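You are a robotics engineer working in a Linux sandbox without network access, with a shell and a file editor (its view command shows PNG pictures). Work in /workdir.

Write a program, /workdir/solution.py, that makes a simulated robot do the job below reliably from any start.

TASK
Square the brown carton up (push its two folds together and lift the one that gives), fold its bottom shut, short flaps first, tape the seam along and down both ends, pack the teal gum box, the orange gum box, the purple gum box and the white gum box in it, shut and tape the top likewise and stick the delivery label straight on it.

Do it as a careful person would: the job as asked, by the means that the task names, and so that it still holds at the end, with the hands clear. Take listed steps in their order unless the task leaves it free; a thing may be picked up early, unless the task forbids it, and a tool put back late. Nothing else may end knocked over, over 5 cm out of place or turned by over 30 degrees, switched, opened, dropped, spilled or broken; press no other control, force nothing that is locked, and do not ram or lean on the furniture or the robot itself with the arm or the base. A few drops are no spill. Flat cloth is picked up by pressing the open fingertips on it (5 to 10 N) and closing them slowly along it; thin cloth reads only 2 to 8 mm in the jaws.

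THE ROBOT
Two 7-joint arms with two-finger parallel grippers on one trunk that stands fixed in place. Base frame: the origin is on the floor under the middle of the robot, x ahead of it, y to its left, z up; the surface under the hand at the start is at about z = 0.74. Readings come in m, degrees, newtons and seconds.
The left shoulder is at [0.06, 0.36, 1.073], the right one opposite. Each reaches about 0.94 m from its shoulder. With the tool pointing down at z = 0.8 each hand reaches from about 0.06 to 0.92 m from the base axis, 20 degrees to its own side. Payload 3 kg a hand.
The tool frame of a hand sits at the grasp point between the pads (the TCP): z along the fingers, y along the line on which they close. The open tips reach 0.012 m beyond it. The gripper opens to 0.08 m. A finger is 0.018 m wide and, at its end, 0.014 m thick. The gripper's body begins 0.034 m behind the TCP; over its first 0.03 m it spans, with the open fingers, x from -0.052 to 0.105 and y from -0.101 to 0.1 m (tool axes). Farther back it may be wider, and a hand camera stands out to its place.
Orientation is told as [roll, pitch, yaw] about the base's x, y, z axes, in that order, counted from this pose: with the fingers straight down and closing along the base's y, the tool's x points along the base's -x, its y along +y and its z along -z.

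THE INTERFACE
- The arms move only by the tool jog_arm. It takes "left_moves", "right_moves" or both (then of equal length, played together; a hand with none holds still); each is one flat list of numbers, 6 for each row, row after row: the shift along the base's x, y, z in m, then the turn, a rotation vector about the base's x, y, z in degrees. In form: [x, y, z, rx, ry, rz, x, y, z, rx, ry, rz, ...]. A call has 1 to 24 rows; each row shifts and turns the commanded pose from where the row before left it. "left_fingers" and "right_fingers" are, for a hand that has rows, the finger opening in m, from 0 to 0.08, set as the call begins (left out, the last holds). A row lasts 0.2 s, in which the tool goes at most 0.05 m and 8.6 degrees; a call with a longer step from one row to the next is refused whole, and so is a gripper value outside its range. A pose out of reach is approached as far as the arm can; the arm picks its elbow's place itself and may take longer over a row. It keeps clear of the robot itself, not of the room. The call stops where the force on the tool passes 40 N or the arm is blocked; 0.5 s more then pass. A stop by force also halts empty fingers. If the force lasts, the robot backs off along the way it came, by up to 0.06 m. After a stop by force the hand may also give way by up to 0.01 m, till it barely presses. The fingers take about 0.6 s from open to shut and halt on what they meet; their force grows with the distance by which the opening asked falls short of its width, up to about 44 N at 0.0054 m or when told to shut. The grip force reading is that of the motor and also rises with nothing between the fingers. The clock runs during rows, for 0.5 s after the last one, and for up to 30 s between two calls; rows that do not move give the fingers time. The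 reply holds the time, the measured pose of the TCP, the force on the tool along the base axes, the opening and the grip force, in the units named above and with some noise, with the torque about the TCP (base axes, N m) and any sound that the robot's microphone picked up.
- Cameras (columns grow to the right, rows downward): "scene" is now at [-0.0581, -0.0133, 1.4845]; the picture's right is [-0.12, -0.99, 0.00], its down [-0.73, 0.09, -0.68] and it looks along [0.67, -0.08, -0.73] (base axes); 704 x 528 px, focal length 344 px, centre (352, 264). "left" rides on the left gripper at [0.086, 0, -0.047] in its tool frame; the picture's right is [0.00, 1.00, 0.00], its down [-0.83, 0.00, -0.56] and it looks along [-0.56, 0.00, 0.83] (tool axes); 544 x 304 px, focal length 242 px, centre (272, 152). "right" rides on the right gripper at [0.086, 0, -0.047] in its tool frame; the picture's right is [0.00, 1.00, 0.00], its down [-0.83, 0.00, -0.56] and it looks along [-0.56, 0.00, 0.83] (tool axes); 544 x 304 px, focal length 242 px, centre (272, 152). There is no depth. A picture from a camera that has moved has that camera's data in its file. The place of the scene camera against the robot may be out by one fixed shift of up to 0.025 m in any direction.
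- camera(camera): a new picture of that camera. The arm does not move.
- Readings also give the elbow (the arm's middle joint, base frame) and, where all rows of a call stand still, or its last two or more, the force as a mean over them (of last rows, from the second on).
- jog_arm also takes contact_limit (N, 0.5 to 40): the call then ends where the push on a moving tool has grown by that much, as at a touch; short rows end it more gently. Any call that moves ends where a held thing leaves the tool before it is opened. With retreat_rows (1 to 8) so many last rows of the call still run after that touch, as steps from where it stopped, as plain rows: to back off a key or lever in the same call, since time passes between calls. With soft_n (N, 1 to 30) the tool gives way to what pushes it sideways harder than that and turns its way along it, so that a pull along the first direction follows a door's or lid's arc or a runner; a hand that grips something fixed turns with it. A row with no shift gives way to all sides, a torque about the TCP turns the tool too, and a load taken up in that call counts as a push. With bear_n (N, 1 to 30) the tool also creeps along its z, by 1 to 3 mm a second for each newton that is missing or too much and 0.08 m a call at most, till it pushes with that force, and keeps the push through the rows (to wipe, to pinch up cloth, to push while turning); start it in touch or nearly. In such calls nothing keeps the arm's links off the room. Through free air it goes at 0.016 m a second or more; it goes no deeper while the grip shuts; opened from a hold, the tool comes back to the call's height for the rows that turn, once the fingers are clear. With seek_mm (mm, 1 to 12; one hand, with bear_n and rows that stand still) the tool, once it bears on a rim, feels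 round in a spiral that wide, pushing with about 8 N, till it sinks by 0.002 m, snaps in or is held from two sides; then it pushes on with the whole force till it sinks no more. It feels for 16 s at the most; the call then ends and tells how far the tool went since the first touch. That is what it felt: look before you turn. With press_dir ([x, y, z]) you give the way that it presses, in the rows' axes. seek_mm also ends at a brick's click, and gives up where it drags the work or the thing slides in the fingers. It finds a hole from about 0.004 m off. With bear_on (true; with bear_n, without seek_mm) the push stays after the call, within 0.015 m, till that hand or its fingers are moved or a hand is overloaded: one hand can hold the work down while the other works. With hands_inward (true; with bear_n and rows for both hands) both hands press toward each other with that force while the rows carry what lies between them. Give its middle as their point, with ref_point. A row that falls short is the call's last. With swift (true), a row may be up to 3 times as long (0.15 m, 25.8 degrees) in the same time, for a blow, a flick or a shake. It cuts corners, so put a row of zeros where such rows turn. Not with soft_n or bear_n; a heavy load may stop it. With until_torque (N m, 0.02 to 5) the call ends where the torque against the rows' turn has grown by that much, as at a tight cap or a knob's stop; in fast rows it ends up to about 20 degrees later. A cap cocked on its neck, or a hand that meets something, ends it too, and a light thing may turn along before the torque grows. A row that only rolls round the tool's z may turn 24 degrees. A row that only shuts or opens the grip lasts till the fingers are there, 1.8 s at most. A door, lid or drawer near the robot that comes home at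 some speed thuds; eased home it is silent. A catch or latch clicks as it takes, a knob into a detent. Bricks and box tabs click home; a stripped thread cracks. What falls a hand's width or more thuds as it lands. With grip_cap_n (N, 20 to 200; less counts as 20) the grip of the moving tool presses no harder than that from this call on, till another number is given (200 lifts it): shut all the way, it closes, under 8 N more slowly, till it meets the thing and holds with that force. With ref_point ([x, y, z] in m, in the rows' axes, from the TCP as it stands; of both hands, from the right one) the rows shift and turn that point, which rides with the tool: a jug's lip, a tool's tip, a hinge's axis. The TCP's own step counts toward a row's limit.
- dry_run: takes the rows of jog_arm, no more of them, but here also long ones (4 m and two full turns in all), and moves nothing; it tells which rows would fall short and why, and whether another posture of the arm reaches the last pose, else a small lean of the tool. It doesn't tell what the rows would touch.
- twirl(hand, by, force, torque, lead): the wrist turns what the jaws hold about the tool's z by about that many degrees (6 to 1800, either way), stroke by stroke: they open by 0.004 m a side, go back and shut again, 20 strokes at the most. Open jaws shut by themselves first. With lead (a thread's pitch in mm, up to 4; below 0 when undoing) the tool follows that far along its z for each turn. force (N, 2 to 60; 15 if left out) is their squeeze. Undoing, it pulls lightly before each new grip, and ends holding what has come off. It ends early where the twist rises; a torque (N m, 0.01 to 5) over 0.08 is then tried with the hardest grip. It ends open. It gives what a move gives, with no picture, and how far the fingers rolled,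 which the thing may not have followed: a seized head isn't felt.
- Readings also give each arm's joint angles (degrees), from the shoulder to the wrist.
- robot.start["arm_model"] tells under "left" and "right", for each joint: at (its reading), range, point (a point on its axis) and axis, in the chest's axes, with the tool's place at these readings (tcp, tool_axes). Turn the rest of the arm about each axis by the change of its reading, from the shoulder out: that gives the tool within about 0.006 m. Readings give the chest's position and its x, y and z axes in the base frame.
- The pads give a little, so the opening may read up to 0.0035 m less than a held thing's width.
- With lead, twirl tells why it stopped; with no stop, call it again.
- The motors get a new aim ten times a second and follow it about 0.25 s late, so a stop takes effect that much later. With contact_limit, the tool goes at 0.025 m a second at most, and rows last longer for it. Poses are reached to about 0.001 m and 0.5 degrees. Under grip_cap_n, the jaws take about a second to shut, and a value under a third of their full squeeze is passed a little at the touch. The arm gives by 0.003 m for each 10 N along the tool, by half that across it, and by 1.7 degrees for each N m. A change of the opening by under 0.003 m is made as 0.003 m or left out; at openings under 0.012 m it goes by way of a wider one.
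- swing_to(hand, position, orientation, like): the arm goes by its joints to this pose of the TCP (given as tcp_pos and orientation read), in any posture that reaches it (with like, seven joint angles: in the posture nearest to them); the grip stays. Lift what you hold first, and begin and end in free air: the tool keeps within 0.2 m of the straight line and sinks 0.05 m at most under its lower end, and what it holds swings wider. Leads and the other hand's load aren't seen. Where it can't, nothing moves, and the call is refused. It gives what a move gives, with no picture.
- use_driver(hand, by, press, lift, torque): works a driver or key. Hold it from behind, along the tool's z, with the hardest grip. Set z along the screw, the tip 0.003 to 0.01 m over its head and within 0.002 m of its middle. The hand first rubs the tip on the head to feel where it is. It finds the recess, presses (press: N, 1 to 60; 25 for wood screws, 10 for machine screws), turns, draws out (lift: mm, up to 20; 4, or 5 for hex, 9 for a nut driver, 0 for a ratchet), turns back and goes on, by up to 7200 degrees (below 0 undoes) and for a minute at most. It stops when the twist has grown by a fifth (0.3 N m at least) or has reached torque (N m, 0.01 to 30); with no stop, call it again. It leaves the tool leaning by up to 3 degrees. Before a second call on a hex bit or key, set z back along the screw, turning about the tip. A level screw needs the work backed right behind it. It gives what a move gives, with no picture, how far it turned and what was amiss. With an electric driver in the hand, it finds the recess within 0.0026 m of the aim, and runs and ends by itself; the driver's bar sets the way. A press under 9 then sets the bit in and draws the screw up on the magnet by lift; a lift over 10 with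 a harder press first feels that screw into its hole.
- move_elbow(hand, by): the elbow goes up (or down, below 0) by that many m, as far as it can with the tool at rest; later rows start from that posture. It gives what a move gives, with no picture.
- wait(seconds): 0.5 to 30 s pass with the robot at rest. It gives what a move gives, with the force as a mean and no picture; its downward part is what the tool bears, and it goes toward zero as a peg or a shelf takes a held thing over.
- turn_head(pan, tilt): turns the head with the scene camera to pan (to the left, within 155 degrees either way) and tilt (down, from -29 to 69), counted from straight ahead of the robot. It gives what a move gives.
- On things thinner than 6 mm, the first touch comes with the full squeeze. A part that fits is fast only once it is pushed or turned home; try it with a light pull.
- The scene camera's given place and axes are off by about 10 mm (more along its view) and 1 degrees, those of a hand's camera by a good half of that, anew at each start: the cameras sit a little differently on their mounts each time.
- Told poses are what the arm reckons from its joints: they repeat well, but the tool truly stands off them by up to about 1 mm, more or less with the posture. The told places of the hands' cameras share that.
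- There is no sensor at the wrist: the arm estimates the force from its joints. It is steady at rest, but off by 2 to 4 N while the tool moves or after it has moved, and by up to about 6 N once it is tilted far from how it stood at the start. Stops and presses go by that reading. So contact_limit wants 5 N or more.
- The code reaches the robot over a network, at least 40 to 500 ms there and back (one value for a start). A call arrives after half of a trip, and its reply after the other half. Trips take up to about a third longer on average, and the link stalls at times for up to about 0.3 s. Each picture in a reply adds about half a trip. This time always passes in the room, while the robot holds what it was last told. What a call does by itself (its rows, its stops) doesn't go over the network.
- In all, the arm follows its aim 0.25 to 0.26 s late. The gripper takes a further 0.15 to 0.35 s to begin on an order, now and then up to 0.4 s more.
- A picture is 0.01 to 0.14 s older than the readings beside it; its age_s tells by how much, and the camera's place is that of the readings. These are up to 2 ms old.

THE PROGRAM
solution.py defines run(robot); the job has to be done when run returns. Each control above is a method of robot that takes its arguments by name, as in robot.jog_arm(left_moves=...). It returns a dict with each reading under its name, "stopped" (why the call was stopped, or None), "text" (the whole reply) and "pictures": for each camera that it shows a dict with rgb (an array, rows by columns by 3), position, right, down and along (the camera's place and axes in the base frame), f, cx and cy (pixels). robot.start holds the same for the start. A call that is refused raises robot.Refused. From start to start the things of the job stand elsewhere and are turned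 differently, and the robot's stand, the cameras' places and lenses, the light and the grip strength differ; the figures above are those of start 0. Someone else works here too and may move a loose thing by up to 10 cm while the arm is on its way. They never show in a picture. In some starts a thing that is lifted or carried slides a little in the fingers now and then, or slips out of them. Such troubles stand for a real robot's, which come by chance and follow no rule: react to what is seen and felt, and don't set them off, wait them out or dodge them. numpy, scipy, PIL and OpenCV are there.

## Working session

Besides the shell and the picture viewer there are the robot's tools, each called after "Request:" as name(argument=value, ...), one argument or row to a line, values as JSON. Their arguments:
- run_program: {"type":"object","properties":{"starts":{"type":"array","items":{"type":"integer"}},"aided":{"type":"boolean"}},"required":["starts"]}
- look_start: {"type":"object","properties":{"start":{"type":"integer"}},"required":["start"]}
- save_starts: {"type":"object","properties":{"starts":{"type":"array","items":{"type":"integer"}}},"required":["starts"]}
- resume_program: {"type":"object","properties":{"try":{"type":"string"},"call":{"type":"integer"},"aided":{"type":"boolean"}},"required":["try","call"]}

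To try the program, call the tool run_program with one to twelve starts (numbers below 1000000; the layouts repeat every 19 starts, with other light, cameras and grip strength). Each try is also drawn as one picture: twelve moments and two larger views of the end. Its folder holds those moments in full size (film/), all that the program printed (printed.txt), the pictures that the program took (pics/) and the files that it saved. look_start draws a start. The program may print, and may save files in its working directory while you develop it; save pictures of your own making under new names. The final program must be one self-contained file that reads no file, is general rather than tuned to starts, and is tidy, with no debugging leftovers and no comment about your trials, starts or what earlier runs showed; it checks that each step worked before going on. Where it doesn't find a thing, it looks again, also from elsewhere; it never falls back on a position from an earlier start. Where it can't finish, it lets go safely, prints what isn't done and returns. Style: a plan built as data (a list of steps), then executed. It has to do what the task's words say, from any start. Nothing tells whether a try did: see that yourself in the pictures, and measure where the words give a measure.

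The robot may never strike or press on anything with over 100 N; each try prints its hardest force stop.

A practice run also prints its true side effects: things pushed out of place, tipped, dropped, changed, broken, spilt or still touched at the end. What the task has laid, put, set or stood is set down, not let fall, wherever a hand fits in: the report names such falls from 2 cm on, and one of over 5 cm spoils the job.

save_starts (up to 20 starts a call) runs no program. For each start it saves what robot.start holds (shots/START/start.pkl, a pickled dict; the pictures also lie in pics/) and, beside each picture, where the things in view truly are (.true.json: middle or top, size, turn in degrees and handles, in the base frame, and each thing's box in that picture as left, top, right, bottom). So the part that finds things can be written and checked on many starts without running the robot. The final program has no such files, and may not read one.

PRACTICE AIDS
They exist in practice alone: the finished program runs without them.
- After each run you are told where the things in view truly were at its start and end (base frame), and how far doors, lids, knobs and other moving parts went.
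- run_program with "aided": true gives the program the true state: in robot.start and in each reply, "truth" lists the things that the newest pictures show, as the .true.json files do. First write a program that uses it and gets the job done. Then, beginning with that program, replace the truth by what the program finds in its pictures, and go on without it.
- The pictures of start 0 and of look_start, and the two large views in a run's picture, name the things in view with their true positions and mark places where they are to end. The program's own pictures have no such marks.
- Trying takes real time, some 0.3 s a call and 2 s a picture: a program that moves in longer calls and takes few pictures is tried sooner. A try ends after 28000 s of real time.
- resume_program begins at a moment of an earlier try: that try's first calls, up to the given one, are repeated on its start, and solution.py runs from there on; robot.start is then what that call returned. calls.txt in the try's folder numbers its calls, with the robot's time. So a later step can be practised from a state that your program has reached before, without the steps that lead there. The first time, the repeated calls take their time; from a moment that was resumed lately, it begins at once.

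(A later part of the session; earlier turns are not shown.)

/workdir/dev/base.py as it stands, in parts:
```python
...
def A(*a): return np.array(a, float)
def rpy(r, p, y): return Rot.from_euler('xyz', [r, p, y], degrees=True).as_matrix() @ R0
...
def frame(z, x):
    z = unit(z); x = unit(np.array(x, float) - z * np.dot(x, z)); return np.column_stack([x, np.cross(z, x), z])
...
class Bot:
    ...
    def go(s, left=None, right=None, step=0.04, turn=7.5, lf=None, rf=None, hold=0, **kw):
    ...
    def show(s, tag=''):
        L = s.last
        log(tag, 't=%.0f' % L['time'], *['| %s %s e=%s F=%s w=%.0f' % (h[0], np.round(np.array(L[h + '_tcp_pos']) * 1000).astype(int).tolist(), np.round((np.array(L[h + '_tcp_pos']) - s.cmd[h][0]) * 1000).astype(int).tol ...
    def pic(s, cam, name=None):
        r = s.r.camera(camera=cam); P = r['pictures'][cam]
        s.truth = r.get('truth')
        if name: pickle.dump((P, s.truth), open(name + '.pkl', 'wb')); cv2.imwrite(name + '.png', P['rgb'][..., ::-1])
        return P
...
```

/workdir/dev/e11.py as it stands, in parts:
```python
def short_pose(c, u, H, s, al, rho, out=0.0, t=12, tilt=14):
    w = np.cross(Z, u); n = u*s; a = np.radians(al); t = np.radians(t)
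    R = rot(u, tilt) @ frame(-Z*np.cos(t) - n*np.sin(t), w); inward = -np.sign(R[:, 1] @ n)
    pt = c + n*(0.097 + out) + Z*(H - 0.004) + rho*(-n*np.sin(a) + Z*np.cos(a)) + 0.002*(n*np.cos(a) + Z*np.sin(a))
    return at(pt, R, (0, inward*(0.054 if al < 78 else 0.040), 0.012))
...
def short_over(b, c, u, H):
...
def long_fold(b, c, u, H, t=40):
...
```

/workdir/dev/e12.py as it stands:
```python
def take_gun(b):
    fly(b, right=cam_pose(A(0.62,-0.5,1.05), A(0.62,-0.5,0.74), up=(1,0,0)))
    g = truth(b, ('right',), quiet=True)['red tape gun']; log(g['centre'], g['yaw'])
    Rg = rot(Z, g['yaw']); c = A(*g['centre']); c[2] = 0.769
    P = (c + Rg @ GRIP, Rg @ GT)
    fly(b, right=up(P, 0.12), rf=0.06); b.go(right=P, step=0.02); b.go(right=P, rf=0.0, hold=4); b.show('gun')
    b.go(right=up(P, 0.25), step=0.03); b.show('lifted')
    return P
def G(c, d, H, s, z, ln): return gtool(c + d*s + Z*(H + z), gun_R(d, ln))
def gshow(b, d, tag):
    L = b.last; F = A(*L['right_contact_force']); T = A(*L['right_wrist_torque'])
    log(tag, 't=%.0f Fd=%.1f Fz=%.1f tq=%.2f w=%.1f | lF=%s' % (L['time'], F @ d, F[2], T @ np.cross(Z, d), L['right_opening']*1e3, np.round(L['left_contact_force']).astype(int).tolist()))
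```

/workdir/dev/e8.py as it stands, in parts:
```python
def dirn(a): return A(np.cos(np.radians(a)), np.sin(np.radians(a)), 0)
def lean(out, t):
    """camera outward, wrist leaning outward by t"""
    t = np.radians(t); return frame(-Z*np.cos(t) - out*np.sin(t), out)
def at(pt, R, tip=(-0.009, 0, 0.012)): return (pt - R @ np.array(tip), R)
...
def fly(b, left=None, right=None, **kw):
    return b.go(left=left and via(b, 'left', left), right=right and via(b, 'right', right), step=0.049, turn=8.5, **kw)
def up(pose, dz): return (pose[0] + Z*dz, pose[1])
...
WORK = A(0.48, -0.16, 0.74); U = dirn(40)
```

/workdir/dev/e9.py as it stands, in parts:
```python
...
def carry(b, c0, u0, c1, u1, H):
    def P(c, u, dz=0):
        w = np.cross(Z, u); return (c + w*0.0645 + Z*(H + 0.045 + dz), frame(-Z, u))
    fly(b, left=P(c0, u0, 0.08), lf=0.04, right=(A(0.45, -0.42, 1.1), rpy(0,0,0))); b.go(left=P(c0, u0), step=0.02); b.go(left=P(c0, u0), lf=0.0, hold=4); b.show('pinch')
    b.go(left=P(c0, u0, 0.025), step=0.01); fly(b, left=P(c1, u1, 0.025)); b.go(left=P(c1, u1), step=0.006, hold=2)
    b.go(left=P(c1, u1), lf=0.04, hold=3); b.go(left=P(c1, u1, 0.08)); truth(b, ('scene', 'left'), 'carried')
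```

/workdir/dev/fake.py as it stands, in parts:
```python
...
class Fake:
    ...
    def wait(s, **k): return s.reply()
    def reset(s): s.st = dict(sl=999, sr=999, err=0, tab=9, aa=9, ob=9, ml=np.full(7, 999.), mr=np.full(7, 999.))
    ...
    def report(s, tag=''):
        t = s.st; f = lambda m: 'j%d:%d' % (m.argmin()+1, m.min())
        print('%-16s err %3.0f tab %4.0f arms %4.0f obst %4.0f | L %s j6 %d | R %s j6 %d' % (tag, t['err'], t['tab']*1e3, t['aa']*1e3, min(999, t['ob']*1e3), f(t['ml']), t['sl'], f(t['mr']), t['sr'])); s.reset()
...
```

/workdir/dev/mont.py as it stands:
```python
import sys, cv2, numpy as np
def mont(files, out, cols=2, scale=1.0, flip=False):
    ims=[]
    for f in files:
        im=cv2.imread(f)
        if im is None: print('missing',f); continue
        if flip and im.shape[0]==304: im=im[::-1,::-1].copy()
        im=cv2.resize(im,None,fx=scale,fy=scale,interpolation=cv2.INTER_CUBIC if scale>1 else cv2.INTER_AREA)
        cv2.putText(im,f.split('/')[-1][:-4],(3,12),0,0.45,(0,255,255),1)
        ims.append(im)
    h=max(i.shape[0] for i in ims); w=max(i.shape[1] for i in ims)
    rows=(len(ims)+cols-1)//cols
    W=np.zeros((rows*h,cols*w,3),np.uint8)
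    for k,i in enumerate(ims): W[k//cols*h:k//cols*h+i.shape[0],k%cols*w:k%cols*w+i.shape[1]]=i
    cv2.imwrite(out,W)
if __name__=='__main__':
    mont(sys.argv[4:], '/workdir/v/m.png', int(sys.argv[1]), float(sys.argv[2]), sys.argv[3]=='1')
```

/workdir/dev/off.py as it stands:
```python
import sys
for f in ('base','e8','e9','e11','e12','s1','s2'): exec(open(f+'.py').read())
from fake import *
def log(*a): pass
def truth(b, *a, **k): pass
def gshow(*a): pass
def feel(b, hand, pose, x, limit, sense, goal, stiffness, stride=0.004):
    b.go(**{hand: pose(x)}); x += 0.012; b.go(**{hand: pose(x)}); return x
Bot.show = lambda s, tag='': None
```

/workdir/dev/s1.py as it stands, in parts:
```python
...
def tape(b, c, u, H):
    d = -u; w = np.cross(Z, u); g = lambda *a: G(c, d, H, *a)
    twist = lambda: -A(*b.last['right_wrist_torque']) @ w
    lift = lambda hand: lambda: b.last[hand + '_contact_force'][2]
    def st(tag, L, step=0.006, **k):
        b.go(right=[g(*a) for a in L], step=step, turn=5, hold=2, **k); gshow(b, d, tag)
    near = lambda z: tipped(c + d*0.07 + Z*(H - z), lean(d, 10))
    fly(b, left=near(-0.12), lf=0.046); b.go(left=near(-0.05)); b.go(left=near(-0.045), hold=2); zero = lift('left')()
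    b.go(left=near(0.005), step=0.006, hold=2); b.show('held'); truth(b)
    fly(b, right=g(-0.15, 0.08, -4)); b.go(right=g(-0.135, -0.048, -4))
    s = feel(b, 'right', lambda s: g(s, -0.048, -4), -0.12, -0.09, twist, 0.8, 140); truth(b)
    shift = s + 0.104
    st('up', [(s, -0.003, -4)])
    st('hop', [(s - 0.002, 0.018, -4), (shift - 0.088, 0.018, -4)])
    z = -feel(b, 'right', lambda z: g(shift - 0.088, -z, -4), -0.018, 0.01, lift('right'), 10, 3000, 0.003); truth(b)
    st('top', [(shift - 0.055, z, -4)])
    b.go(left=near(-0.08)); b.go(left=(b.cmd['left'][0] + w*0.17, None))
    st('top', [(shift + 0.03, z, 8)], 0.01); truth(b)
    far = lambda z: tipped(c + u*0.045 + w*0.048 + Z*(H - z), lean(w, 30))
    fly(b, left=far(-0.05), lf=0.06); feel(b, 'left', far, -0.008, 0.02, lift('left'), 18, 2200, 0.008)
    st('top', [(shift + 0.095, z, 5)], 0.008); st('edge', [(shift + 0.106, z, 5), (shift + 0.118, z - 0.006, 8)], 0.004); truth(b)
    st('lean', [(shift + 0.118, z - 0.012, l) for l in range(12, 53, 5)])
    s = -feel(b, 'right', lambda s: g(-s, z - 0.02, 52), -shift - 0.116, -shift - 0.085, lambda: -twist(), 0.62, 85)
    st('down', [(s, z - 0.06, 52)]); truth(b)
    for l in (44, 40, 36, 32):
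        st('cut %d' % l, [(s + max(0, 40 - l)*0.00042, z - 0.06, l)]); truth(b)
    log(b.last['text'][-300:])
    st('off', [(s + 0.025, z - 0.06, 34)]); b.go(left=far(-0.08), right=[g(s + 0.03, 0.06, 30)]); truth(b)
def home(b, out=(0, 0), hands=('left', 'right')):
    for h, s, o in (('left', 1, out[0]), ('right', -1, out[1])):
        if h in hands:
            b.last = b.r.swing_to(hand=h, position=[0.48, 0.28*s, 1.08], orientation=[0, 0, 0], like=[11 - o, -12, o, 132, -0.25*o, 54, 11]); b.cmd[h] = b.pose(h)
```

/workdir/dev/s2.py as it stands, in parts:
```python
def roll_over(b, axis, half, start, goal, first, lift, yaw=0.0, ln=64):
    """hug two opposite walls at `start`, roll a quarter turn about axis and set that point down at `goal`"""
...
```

View /workdir/v/m.png

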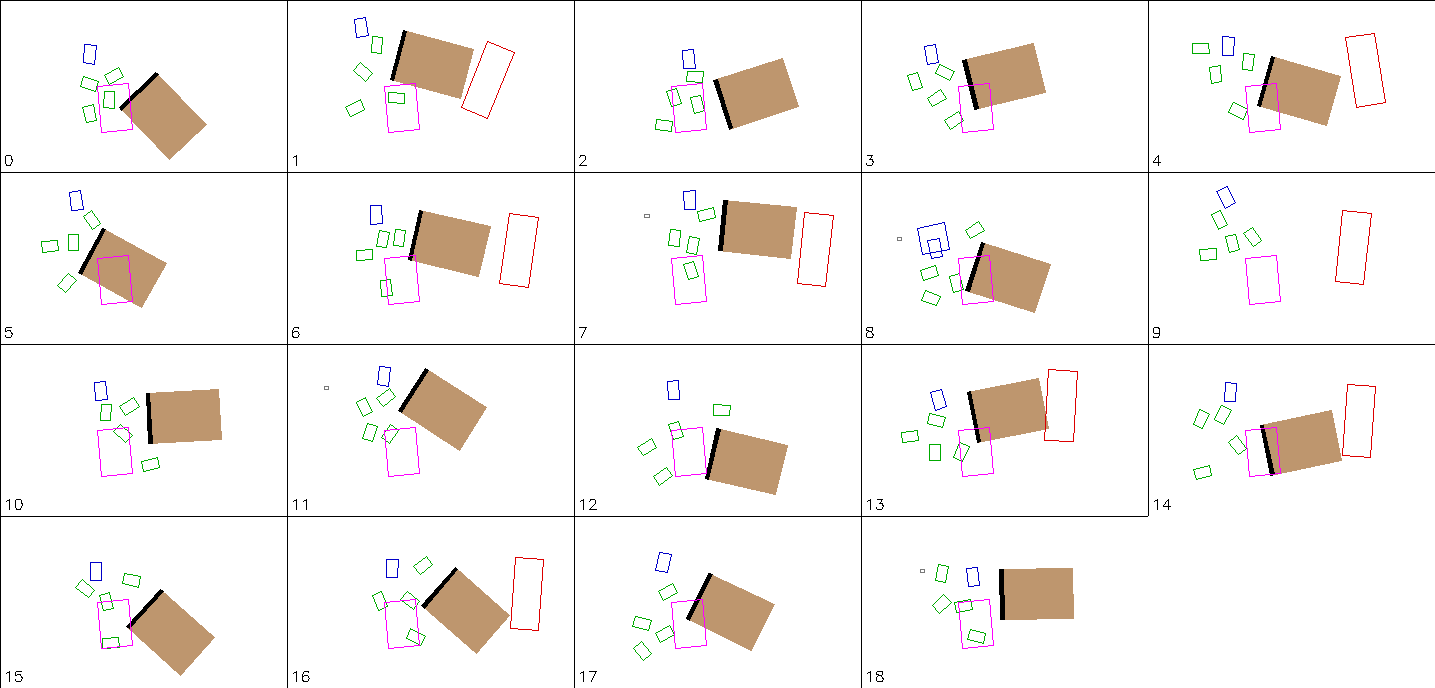

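```bash
cd /workdir/dev
cat > s3.py <<'EOF'
def down(yaw): return rpy(0, 0, yaw)
def pick(b, h, c, yaw, high=0.13):
    yaw = (yaw + 90 + 90) % 180 - 90
    P = (A(c[0], c[1], 0.74 + 0.036), down(yaw)); f = h[0] + 'f'
    fly(b, **{h: up(P, high), f: 0.07}); b.go(**{h: P}, step=0.03); b.go(**{h: P, f: 0.0}, hold=4); b.show('picked'); b.go(**{h: up(P, high)})
def park(b, h, slot):
    P = (A(*slot, 0.74 + 0.037), down(0)); f = h[0] + 'f'
    fly(b, **{h: up(P, 0.13)}); b.go(**{h: up(P, 0.01)}); b.go(**{h: P}, step=0.005); b.go(**{h: P, f: 0.065}, hold=3); b.go(**{h: up(P, 0.13)})
def drag(b, c, yaw, c1, yaw1):
    P = lambda c, yaw, z: (c + dirn(yaw)*0.0625 + Z*(0.012 + z), down(yaw + 90))
    fly(b, right=P(c, yaw, 0.1), rf=0.08); b.go(right=P(c, yaw, 0.025))
    z = -feel(b, 'right', lambda z: P(c, yaw, -z), -0.018, 0.005, lambda: b.last['right_contact_force'][2], 12, 3000)
    b.go(right=[P(c + (c1 - c)*f, yaw + (yaw1 - yaw)*f, z) for f in np.arange(1, 7)/6], step=0.015, turn=5, hold=2); b.show('dragged')
    b.go(right=P(c1, yaw1, 0.2)); return truth(b, ('scene', 'right'))
def quick_square(b, c, ex):
    L = lambda x, z, t=15: at(c + ex*x + Z*z, lean(-ex, t))
    Rr = lambda x, z, t=15: at(c + ex*x + Z*z, lean(ex, t))
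    def arc(th, r=0.0, dx=0.0, t=15):
        a = np.radians(th); return Rr(0.095 + dx + (0.125 - r)*np.cos(a), 0.0045 + (0.125 - r)*np.sin(a), t)
    fly(b, left=L(-0.11, 0.15), right=Rr(0.235, 0.15), lf=0.05, rf=0.05)
    b.go(left=L(-0.11, 0.025), right=Rr(0.235, 0.025))
    b.go(left=L(-0.11, 0.0048), right=Rr(0.235, 0.0087), step=0.005)
    b.go(left=L(-0.089, 0.0048), right=Rr(0.215, 0.0087), step=0.004); b.show('squeezed')
    b.go(right=[arc(th, 0.003, -0.003) for th in (8, 14, 20)], step=0.005); b.show('20')
    b.go(right=[arc(th, 0.003, -0.003) for th in (30, 40)], step=0.008)
    b.go(right=[arc(th, 0.002, -0.003) for th in (50, 60, 70)], left=[L(-0.09, 0.0062, 21), L(-0.09, 0.0078, 27), L(-0.09, 0.009, 32)], step=0.008)
    b.go(right=[arc(th, r, -0.002) for th, r in ((76, 0.004), (82, 0.007))], step=0.008); b.show('82')
    b.go(left=[L(-0.11, 0.012, 32), L(-0.22, 0.10, 32)], step=0.02)
    b.go(right=[arc(th, r, -0.002) for th, r in ((90, 0.006), (100, 0.005), (110, 0.004), (120, 0.003), (130, 0.002), (135, 0.002), (140, 0.002), (146, 0.002))], step=0.008, hold=2); b.show('146'); truth(b)
    b.r.wait(seconds=6)
    b.go(right=[arc(th, 0.002, -0.002) for th in range(140, 85, -10)], step=0.008, hold=2)
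    b.go(right=arc(90, -0.05), step=0.01)
    return truth(b, ('scene',), 'sq')
EOF
sed -i 's/range(12, 53, 5)/range(12, 48, 5)/; s/z - 0.02, 52)/z - 0.02, 47)/; s/z - 0.06, 52)/z - 0.06, 47)/; s/for l in (44, 40, 36, 32)/for l in (40, 32)/; /log(b.last\[.text.\]\[-300/d; /log(.   feel/d' s1.py
cat > r23.py <<'EOF'
S1 = A(0.48, -0.06, 0.74); WORK = A(0.53, 0.0, 0.74); U = dirn(5); Y = dirn(90)
def run(robot):
    b = Bot(robot); T = {t['name']: t for t in robot.start['truth']}; home(b)
    for n, h, slot in (('purple', 'left', (0.375, 0.39)), ('teal', 'left', (0.47, 0.39)), ('white', 'left', (0.47, 0.29)), ('orange', 'right', (0.375, 0.29))):
        t = T[n + ' gum box']
        if h == 'right': fly(b, left=(A(0.45, 0.55, 1.1), down(0)))
        pick(b, h, t['centre'], t['yaw']); park(b, h, slot)
    fly(b, right=(A(0.48, -0.2, 1.0), down(0))); home(b)
    t = T['brown carton']; c = A(*t['centre'][:2], 0.74)
    t = drag(b, c, t['yaw'], A(0.48, -0.06, 0.74), -90)['brown carton']
    t = quick_square(b, A(*t['centre'][:2], 0.74), dirn(t['yaw']))['brown carton']
    c = A(*t['centre'][:2], 0.74); ya = t['yaw']; ex = dirn(ya); b.go(right=up(b.cmd['right'], 0.1), left=up(b.cmd['left'], 0.15)); home(b)
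    roll_over(b, -ex, 0.099, c + Z*0.0665, S1 + Z*0.1115, 35, 0.03, -90 - ya, 60); home(b)
    short_over(b, S1, Y, 0.1595)
    carry(b, S1, Y, WORK, U, 0.1595); home(b)
    long_fold(b, WORK, U, 0.1595); home(b)
    P = take_gun(b)
    tape(b, WORK, U, 0.1615)
    fly(b, right=up(P, 0.25)); b.go(right=up(P, 0.02)); b.go(right=P, step=0.005, hold=2); b.go(right=P, rf=0.06, hold=3); b.go(right=up(P, 0.2)); home(b)
    w = np.cross(Z, U)
    roll_over(b, w, 0.0665, WORK + Z*0.1115, WORK + Z*0.099, 45, 0.04)
    roll_over(b, w, 0.0665, WORK - U*0.028 + Z*0.099, WORK + Z*0.0785, 55, 0.025); home(b)
    truth(b, ('scene', 'left', 'right'), 'up')
EOF
cat base.py e8.py e9.py e11.py e12.py s1.py s2.py s3.py r23.py > ../solution.py
```

```text
(no output)
```

Request:
run_program(
  starts=[12],
  aided=true,
)

```text
start 12: the program ran to its end; ended at 381 s after 205 calls; force stops 1, the hardest at 46 N; side effects: none; picture: runs/034_start12/film.png
truly, at the start (base frame, m): brown carton middle [0.502, -0.188, 0.742], turned -103.0 degrees; teal gum box middle [0.551, 0.181, 0.758], turned -148.0 degrees; brown carton inside top [0.462, -0.178, 0.806], turned -103.0 degrees; orange gum box middle [0.712, -0.143, 0.758], turned 179.0 degrees; purple gum box middle [0.425, 0.114, 0.758], turned -144.0 degrees; white gum box middle [0.624, 0.057, 0.758], turned -74.0 degrees; delivery label middle [0.799, 0.067, 0.815], turned -87.0 degrees; brown carton front top flap middle [0.58, -0.206, 0.742], turned to 0.0 degrees (shut 90.0, open 0.0); brown carton left top flap middle [0.584, -0.174, 0.748], turned to 0.0 degrees (shut 90.0, open 0.0); brown carton back top flap middle [0.552, -0.328, 0.75], turned to 0.0 degrees (shut 90.0, open 0.0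); brown carton left wall middle [0.51, -0.156, 0.748], turned to 2.0 degrees (shut 90.0, open 0.0); brown carton back wall middle [0.474, -0.309, 0.75], turned to 178.0 degrees (shut 90.0, open 0.0); brown carton left bottom flap middle [0.436, -0.139, 0.748], turned to 0.0 degrees (shut 90.0, open 0.0); brown carton front bottom flap middle [0.425, -0.17, 0.742], turned to 0.0 degrees (shut 90.0, open 0.0); brown carton back bottom flap middle [0.396, -0.291, 0.75], turned to 0.0 degrees (shut 90.0, open 0.0); white lead middle [0.591, 0.28, 0.743]
truly, at the end (base frame, m): brown carton middle [0.525, 0.064, 0.79], turned 4.0 degrees; teal gum box middle [0.469, 0.389, 0.758], turned -90.0 degrees; orange gum box middle [0.375, 0.29, 0.758], turned 90.0 degrees; purple gum box middle [0.374, 0.389, 0.758], turned -90.0 degrees; white gum box middle [0.47, 0.289, 0.758], turned -90.0 degrees; delivery label middle [0.799, 0.067, 0.815], turned -87.0 degrees; brown carton front top flap middle [0.525, 0.063, 0.87], turned to 0.8 degrees (shut 90.0, open 0.0); brown carton back top flap middle [0.541, -0.064, 0.87], turned to 0.7 degrees (shut 90.0, open 0.0); brown carton left top flap middle [0.437, -0.008, 0.866], turned to 0.3 degrees (shut 90.0, open 0.0); white lead middle [0.591, 0.28, 0.743]; brown carton back wall middle [0.542, -0.064, 0.79], turned to 93.1 degrees (shut 90.0, open 0.0); brown carton right top flap middle [0.63, 0.007, 0.866], turned to 0.0 degrees (shut 90.0, open 0.0); brown carton left wall middle [0.437, -0.008, 0.79], turned to 86.9 degrees (shut 90.0, open 0.0); white plug middle [0.709, 0.232, 0.746], turned -90.0 degrees; white plug middle [0.709, 0.328, 0.746], turned -90.0 degrees; green plug middle [0.709, 0.392, 0.746], turned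 -90.0 degrees
truly, parts that move: brown carton front top flap turns from 90 (shut) to 0 (open) degrees: 0 at the start, 0 to 0.9 on the way, 0.8 at the end; brown carton left top flap turns from 90 (shut) to 0 (open) degrees: 0 at the start, 0 to 0.3 on the way, 0.3 at the end; brown carton back top flap turns from 90 (shut) to 0 (open) degrees: 0 at the start, 0 to 1.8 on the way, 0.7 at the end; brown carton left wall turns from 90 (shut) to 0 (open) degrees: 2 at the start, 2 to 135 on the way, 86.9 at the end; brown carton back wall turns from 90 (shut) to 0 (open) degrees: 178 at the start, 45 to 178 on the way, 93.1 at the end; brown carton left bottom flap turns from 90 (shut) to 0 (open) degrees: 0 at the start, 0 to 150.7 on the way, 90 at the end; brown carton front bottom flap turns from 90 (shut) to 0 (open) degrees: 0 at the start, -1.3 to 90.4 on the way, 90.3 at the end; brown carton back bottom flap turns from 90 (shut) to 0 (open) degrees: 0 at the start, 0 to 90.4 on the way, 90.1 at the end
```

```bash
cd /workdir; dev/L | sed -E 's/ (bbf|fbf)=90\.[0-9]//g' | cut -c1-160 | grep -vE "^(top|cut|lean|hop|up |edge|off|down t=... Fd|picked|beside|out|long [147])" | awk 'NR<22 || /STOP|!|hugged|up/'; tail -1 runs/034_start12/calls.txt
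```

```text
034_start12 14:35:53
dragged t=93 | l [480,280,1080] e=[1,0,0] F=[-1,1,0] w=65 | r [481,-122,764] e=[1,0,4] F=[1,-3,9] w=80
   T  C[0.481,-0.062,0.742] yaw -91.0 tilt 0 bw=178.0 lw=2.0
squeezed t=103 | l [484,44,754] e=[1,5,0] F=[-1,13,1] w=50 | r [476,-293,758] e=[-1,-4,0] F=[-2,-13,0] w=50
20 t=106 | l [484,44,754] e=[1,5,0] F=[-1,14,1] w=50 | r [477,-285,797] e=[0,-5,2] F=[-1,-14,0] w=50
82 t=111 | l [484,45,755] e=[1,3,1] F=[0,8,2] w=50 | r [479,-184,878] e=[1,-1,7] F=[-5,-9,17] w=50
STOPPED stopped in row 22 (right hand): the force on the tool passed its limit at 46 N (the readings are from after th
146 t=119 | l [485,172,845] e=[0,1,-1] F=[-1,0,0] w=50 | r [484,-72,845] e=[0,0,0] F=[0,0,3] w=50
   T  C[0.485,-0.054,0.742] yaw -91.0 tilt 0 bw=45.0 lw=135.0 rw=135.0
   T sq C[0.483,-0.06,0.742] yaw -91.0 tilt 0
hug t=147 | l [486,53,805] e=[0,4,0] F=[-1,10,1] w=40 | r [482,-173,805] e=[0,-3,0] F=[-2,-8,0] w=40
turned t=150 | l [480,53,865] e=[1,4,0] F=[0,10,1] w=40 | r [479,-173,866] e=[1,-3,0] F=[0,-8,2] w=40
down t=152 | l [480,53,851] e=[2,3,0] F=[0,7,3] w=40 | r [479,-174,852] e=[1,-4,1] F=[1,-9,6] w=40
   T hugged C[0.415,-0.059,0.851] yaw -90.0 btf=1.6
over t=170 | l [483,60,883] e=[0,-2,1] F=[0,-2,4] w=80 | r [483,-180,883] e=[0,1,2] F=[0,5,3] w=80
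   T  C[0.415,-0.059,0.851] yaw -90.0 btf=1.3 lbf=150.2 rbf=151.4
   T short C[0.414,-0.058,0.851] yaw -90.0 btf=1.0
pinch t=188 | l [416,-59,944] e=[1,1,-1] F=[-1,0,1] w=3 | r [450,-420,1100] e=[-1,0,0] F=[-1,0,1] w=80
   T carried C[0.527,0.066,0.851] yaw -175.0
long t=209 | l [522,102,948] e=[0,1,0] F=[0,0,0] w=50 | r [539,-100,949] e=[0,1,1] F=[-1,-2,1] w=50
   T l15 bbf=10.6 btf=1.2 fbf=11.7
   T hugged
   T hugged C[0.525,0.064,0.79] yaw 4.0
   T up C[0.525,0.064,0.79] yaw 4.0
205 380.9 s camera
```

```bash
cd /workdir/dev
sed -i 's/, (135, 0.002), (140, 0.002), (146, 0.002))/, (135, 0.002))/; s/range(140, 85, -10)/range(130, 85, -10)/' s3.py
cat > s4.py <<'EOF'
def hinge_pt(c, n, reach, H, al, rho, side):
    a = np.radians(al)
    return c + n*reach + Z*H + rho*(-n*np.sin(a) + Z*np.cos(a)) + side*(n*np.cos(a) + Z*np.sin(a))
def spread(b, c, u, H=0.098):
    w = np.cross(Z, u)
    P = lambda s, al, rho, gap=0.0: at(hinge_pt(c, w*s, 0.0645, H, al, rho, -0.002 - gap), lean(w*s, 22), (0.009, 0, 0.012))
    both = lambda L: dict(left=[P(1, *a) for a in L], right=[P(-1, *a) for a in L])
    fly(b, left=up(P(1, 0, 0.045, 0.016), 0.07), right=up(P(-1, 0, 0.045, 0.016), 0.07), lf=0.05, rf=0.05)
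    b.go(**both([(0, 0.045, 0.016)]), step=0.02); b.show('in')
    b.go(**both([(a, 0.045) for a in (0, -15, -30, -45)]), step=0.008); b.show('45')
    b.go(**both([(a, 0.045) for a in (-60, -75, -90, -100)]), step=0.008, hold=2); b.show('100'); truth(b); b.r.wait(seconds=5)
    b.go(**both([(a, 0.045) for a in (-80, -60, -40)]), step=0.01); b.go(left=up(b.cmd['left'], 0.08), right=up(b.cmd['right'], 0.08)); truth(b, name='spread')
def pack(b, c, u, slot, s, z):
    P = (A(slot[0] - 0.01, slot[1], 0.74 + 0.037), down(0))
    fly(b, left=up(P, 0.13), lf=0.07); b.go(left=P, step=0.03); b.go(left=P, lf=0.0, hold=4); b.go(left=up(P, 0.22))
    Q = lambda z: (c + u*s*0.036 + Z*z, frame(-Z, -u*s))
    fly(b, left=Q(0.24)); b.go(left=Q(0.12)); b.go(left=Q(z), step=0.008, hold=2); b.show('packed')
    b.go(left=Q(z), lf=0.052, hold=4); b.go(left=Q(0.24))
    T = truth(b, ('left', 'scene')); log([(n[:3], t['centre'], t['yaw'], t['tilt']) for n, t in T.items() if 'gum' in n and t['centre'][1] < 0.15])
def close_top(b, c, u, H=0.098):
    w = np.cross(Z, u); P = lambda *a: short_pose(c, u, H, *a, tilt=0)
    both = lambda L: dict(left=[P(1, *a) for a in L], right=[P(-1, *a) for a in L])
    fly(b, left=up(P(1, 0, 0.045, 0.02), 0.06), right=up(P(-1, 0, 0.045, 0.02), 0.06), lf=0.08, rf=0.08)
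    b.go(**both([(0, 0.045, 0.02)])); b.show('short')
    b.go(**both([(0, 0.045), (15, 0.045), (30, 0.044), (45, 0.042), (60, 0.040), (75, 0.038), (90, 0.024), (100, 0.025)]), step=0.008, hold=2); b.show('in'); b.r.wait(seconds=6)
    b.go(**both([(90, 0.024), (60, 0.04), (40, 0.045)]), step=0.008); b.go(left=up(b.cmd['left'], 0.08), right=up(b.cmd['right'], 0.08)); truth(b, name='short')
EOF
cat > r24.py <<'EOF'
def run(robot):
    b = Bot(robot); c = A(0.5335, 0, 0.74); u = dirn(4.4)
    spread(b, c, u); home(b); fly(b, right=(A(0.45, -0.42, 1.1), down(0)))
    for slot, s, z in (((0.375, 0.29), 1, 0.073), ((0.47, 0.29), -1, 0.073), ((0.375, 0.39), 1, 0.083), ((0.47, 0.39), -1, 0.083)):
        pack(b, c, u, slot, s, z)
    b.pic('left', 'packed'); home(b)
EOF
cat base.py e8.py e9.py e11.py e12.py s1.py s2.py s3.py s4.py r24.py > ../solution.py
cat > t5.py <<'EOF'
exec(open('off.py').read()); exec(open('s3.py').read()); exec(open('s4.py').read())
c = A(0.53,0, 0.74); u = dirn(5); r = Fake(); b = Bot(r)
home(b); r.reset(); spread(b, c, u); r.report('spread')
home(b); r.reset(); close_top(b, c, u); r.report('short')
EOF
python3 t5.py
```

```text
spread           err   0 tab  113 arms   23 obst  999 | L j4:34 j6 22 | R j4:34 j6 28
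short            err  11 tab  108 arms   46 obst  999 | L j4:37 j6 59 | R j7:0 j6 17
```

Request:
resume_program(
  try="034_start12",
  call=205,
  aided=true,
)

```text
start 12: the program ran to its end; ended at 496 s after 59 calls; force stops 1, the hardest at 46 N; side effects: none; picture: runs/035_start12/film.png
truly, at the start (base frame, m): brown carton middle [0.502, -0.188, 0.742], turned -103.0 degrees; teal gum box middle [0.551, 0.181, 0.758], turned -148.0 degrees; brown carton inside top [0.462, -0.178, 0.806], turned -103.0 degrees; orange gum box middle [0.712, -0.143, 0.758], turned 179.0 degrees; purple gum box middle [0.425, 0.114, 0.758], turned -144.0 degrees; white gum box middle [0.624, 0.057, 0.758], turned -74.0 degrees; delivery label middle [0.799, 0.067, 0.815], turned -87.0 degrees; brown carton front top flap middle [0.58, -0.206, 0.742], turned to 0.0 degrees (shut 90.0, open 0.0); brown carton left top flap middle [0.584, -0.174, 0.748], turned to 0.0 degrees (shut 90.0, open 0.0); brown carton back top flap middle [0.552, -0.328, 0.75], turned to 0.0 degrees (shut 90.0, open 0.0); brown carton left wall middle [0.51, -0.156, 0.748], turned to 2.0 degrees (shut 90.0, open 0.0); brown carton back wall middle [0.474, -0.309, 0.75], turned to 178.0 degrees (shut 90.0, open 0.0); brown carton left bottom flap middle [0.436, -0.139, 0.748], turned to 0.0 degrees (shut 90.0, open 0.0); brown carton front bottom flap middle [0.425, -0.17, 0.742], turned to 0.0 degrees (shut 90.0, open 0.0); brown carton back bottom flap middle [0.396, -0.291, 0.75], turned to 0.0 degrees (shut 90.0, open 0.0); white lead middle [0.591, 0.28, 0.743]
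truly, at the end (base frame, m): brown carton middle [0.526, 0.064, 0.79], turned 4.0 degrees; teal gum box middle [0.49, -0.003, 0.801], turned 94.0 degrees; brown carton inside top [0.53, 0.0, 0.748], turned 4.0 degrees; orange gum box middle [0.58, 0.003, 0.765], turned 95.0 degrees; purple gum box middle [0.578, 0.004, 0.801], turned -86.0 degrees; white gum box middle [0.489, -0.005, 0.765], turned 95.0 degrees; delivery label middle [0.799, 0.067, 0.815], turned -87.0 degrees; brown carton front top flap middle [0.524, 0.091, 0.856], turned to -56.5 degrees (shut 90.0, open 0.0); brown carton back top flap middle [0.544, -0.09, 0.856], turned to -56.9 degrees (shut 90.0, open 0.0); brown carton left top flap middle [0.437, -0.007, 0.866], turned to 0.3 degrees (shut 90.0, open 0.0); white lead middle [0.591, 0.28, 0.743]; brown carton back wall middle [0.542, -0.063, 0.79], turned to 93.1 degrees (shut 90.0, open 0.0); brown carton right top flap middle [0.63, 0.008, 0.866], turned to 0.0 degrees (shut 90.0, open 0.0); brown carton left wall middle [0.437, -0.007, 0.79], turned to 86.9 degrees (shut 90.0, open 0.0); white plug middle [0.709, 0.328, 0.746], turned -90.0 degrees; white plug middle [0.709, 0.232, 0.746], turned -90.0 degrees
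truly, parts that move: brown carton front top flap turns from 90 (shut) to 0 (open) degrees: 0 at the start, -97.7 to 1 on the way, -56.5 at the end; brown carton left top flap turns from 90 (shut) to 0 (open) degrees: 0 at the start, 0 to 0.3 on the way, 0.3 at the end; brown carton back top flap turns from 90 (shut) to 0 (open) degrees: 0 at the start, -98.5 to 1.8 on the way, -56.9 at the end; brown carton left wall turns from 90 (shut) to 0 (open) degrees: 2 at the start, 2 to 135 on the way, 86.9 at the end; brown carton back wall turns from 90 (shut) to 0 (open) degrees: 178 at the start, 45 to 178 on the way, 93.1 at the end; brown carton left bottom flap turns from 90 (shut) to 0 (open) degrees: 0 at the start, 0 to 150.7 on the way, 89.9 at the end; brown carton front bottom flap turns from 90 (shut) to 0 (open) degrees: 0 at the start, -1.3 to 90.4 on the way, 90.3 at the end; brown carton back bottom flap turns from 90 (shut) to 0 (open) degrees: 0 at the start, 0 to 90.4 on the way, 90 at the end
```

```bash
cd /workdir; dev/L | sed -E 's/ (bbf|fbf)=90\.[0-9]//g' | cut -c1-220; tail -1 runs/035_start12/calls.txt; python3 dev/mont.py 2 1 1 runs/035_start12/packed.png
```

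```text
035_start12 14:51:12
in t=386 | l [531,43,897] e=[0,0,0] F=[0,-1,1] w=50 | r [536,-43,897] e=[-1,0,0] F=[-1,-1,0] w=50
45 t=388 | l [526,88,887] e=[0,-2,1] F=[-1,-7,4] w=50 | r [539,-88,887] e=[-1,3,1] F=[-3,7,5] w=50
100 t=391 | l [526,105,848] e=[0,0,2] F=[-2,-1,6] w=50 | r [541,-105,848] e=[0,0,1] F=[-1,1,6] w=50
   T  C[0.525,0.064,0.79] yaw 4.0 btf=-98.4 ftf=-97.5
   T spread C[0.526,0.064,0.79] yaw 4.0 btf=-56.9 ftf=-56.5 lbf=89.9
packed t=421 | l [570,2,817] e=[0,0,4] F=[-1,0,6] w=44 | r [450,-420,1100] e=[0,0,-1] F=[-2,0,0] w=50
   T  C[0.526,0.064,0.79] yaw 4.0 btf=-56.9 ftf=-56.5 rbf=89.9
[('ora',[0.58,0.003,0.765],95.0,0)]
packed t=444 | l [499,-4,817] e=[1,-1,4] F=[0,0,6] w=44 | r [450,-420,1100] e=[0,0,-1] F=[-1,0,1] w=50
   T  C[0.526,0.064,0.79] yaw 4.0 btf=-56.9 ftf=-56.5 lbf=89.9
[('ora',[0.58,0.003,0.765],95.0,0),('whi',[0.489,-0.005,0.765],95.0,0)]
packed t=466 | l [570,3,825] e=[1,0,2] F=[0,1,-1] w=44 | r [450,-420,1099] e=[0,0,-1] F=[-1,0,0] w=50
   T  C[0.526,0.064,0.79] yaw 4.0 btf=-56.9 ftf=-56.5 rbf=89.9
[('ora',[0.58,0.003,0.765],95.0,0),('pur',[0.578,0.004,0.801],-86.0,0),('whi',[0.489,-0.005,0.765],95.0,0)]
packed t=487 | l [499,-3,826] e=[1,0,3] F=[0,0,-1] w=44 | r [450,-420,1099] e=[0,0,-1] F=[-1,-1,0] w=50
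   T  C[0.526,0.064,0.79] yaw 4.0 btf=-56.9 ftf=-56.5 lbf=89.9
[('tea',[0.49,-0.003,0.801],94.0,0),('ora',[0.58,0.003,0.765],95.0,0),('pur',[0.578,0.004,0.801],-86.0,0),('whi',[0.489,-0.005,0.765],95.0,0)]
264 495.8 s swing_to
```

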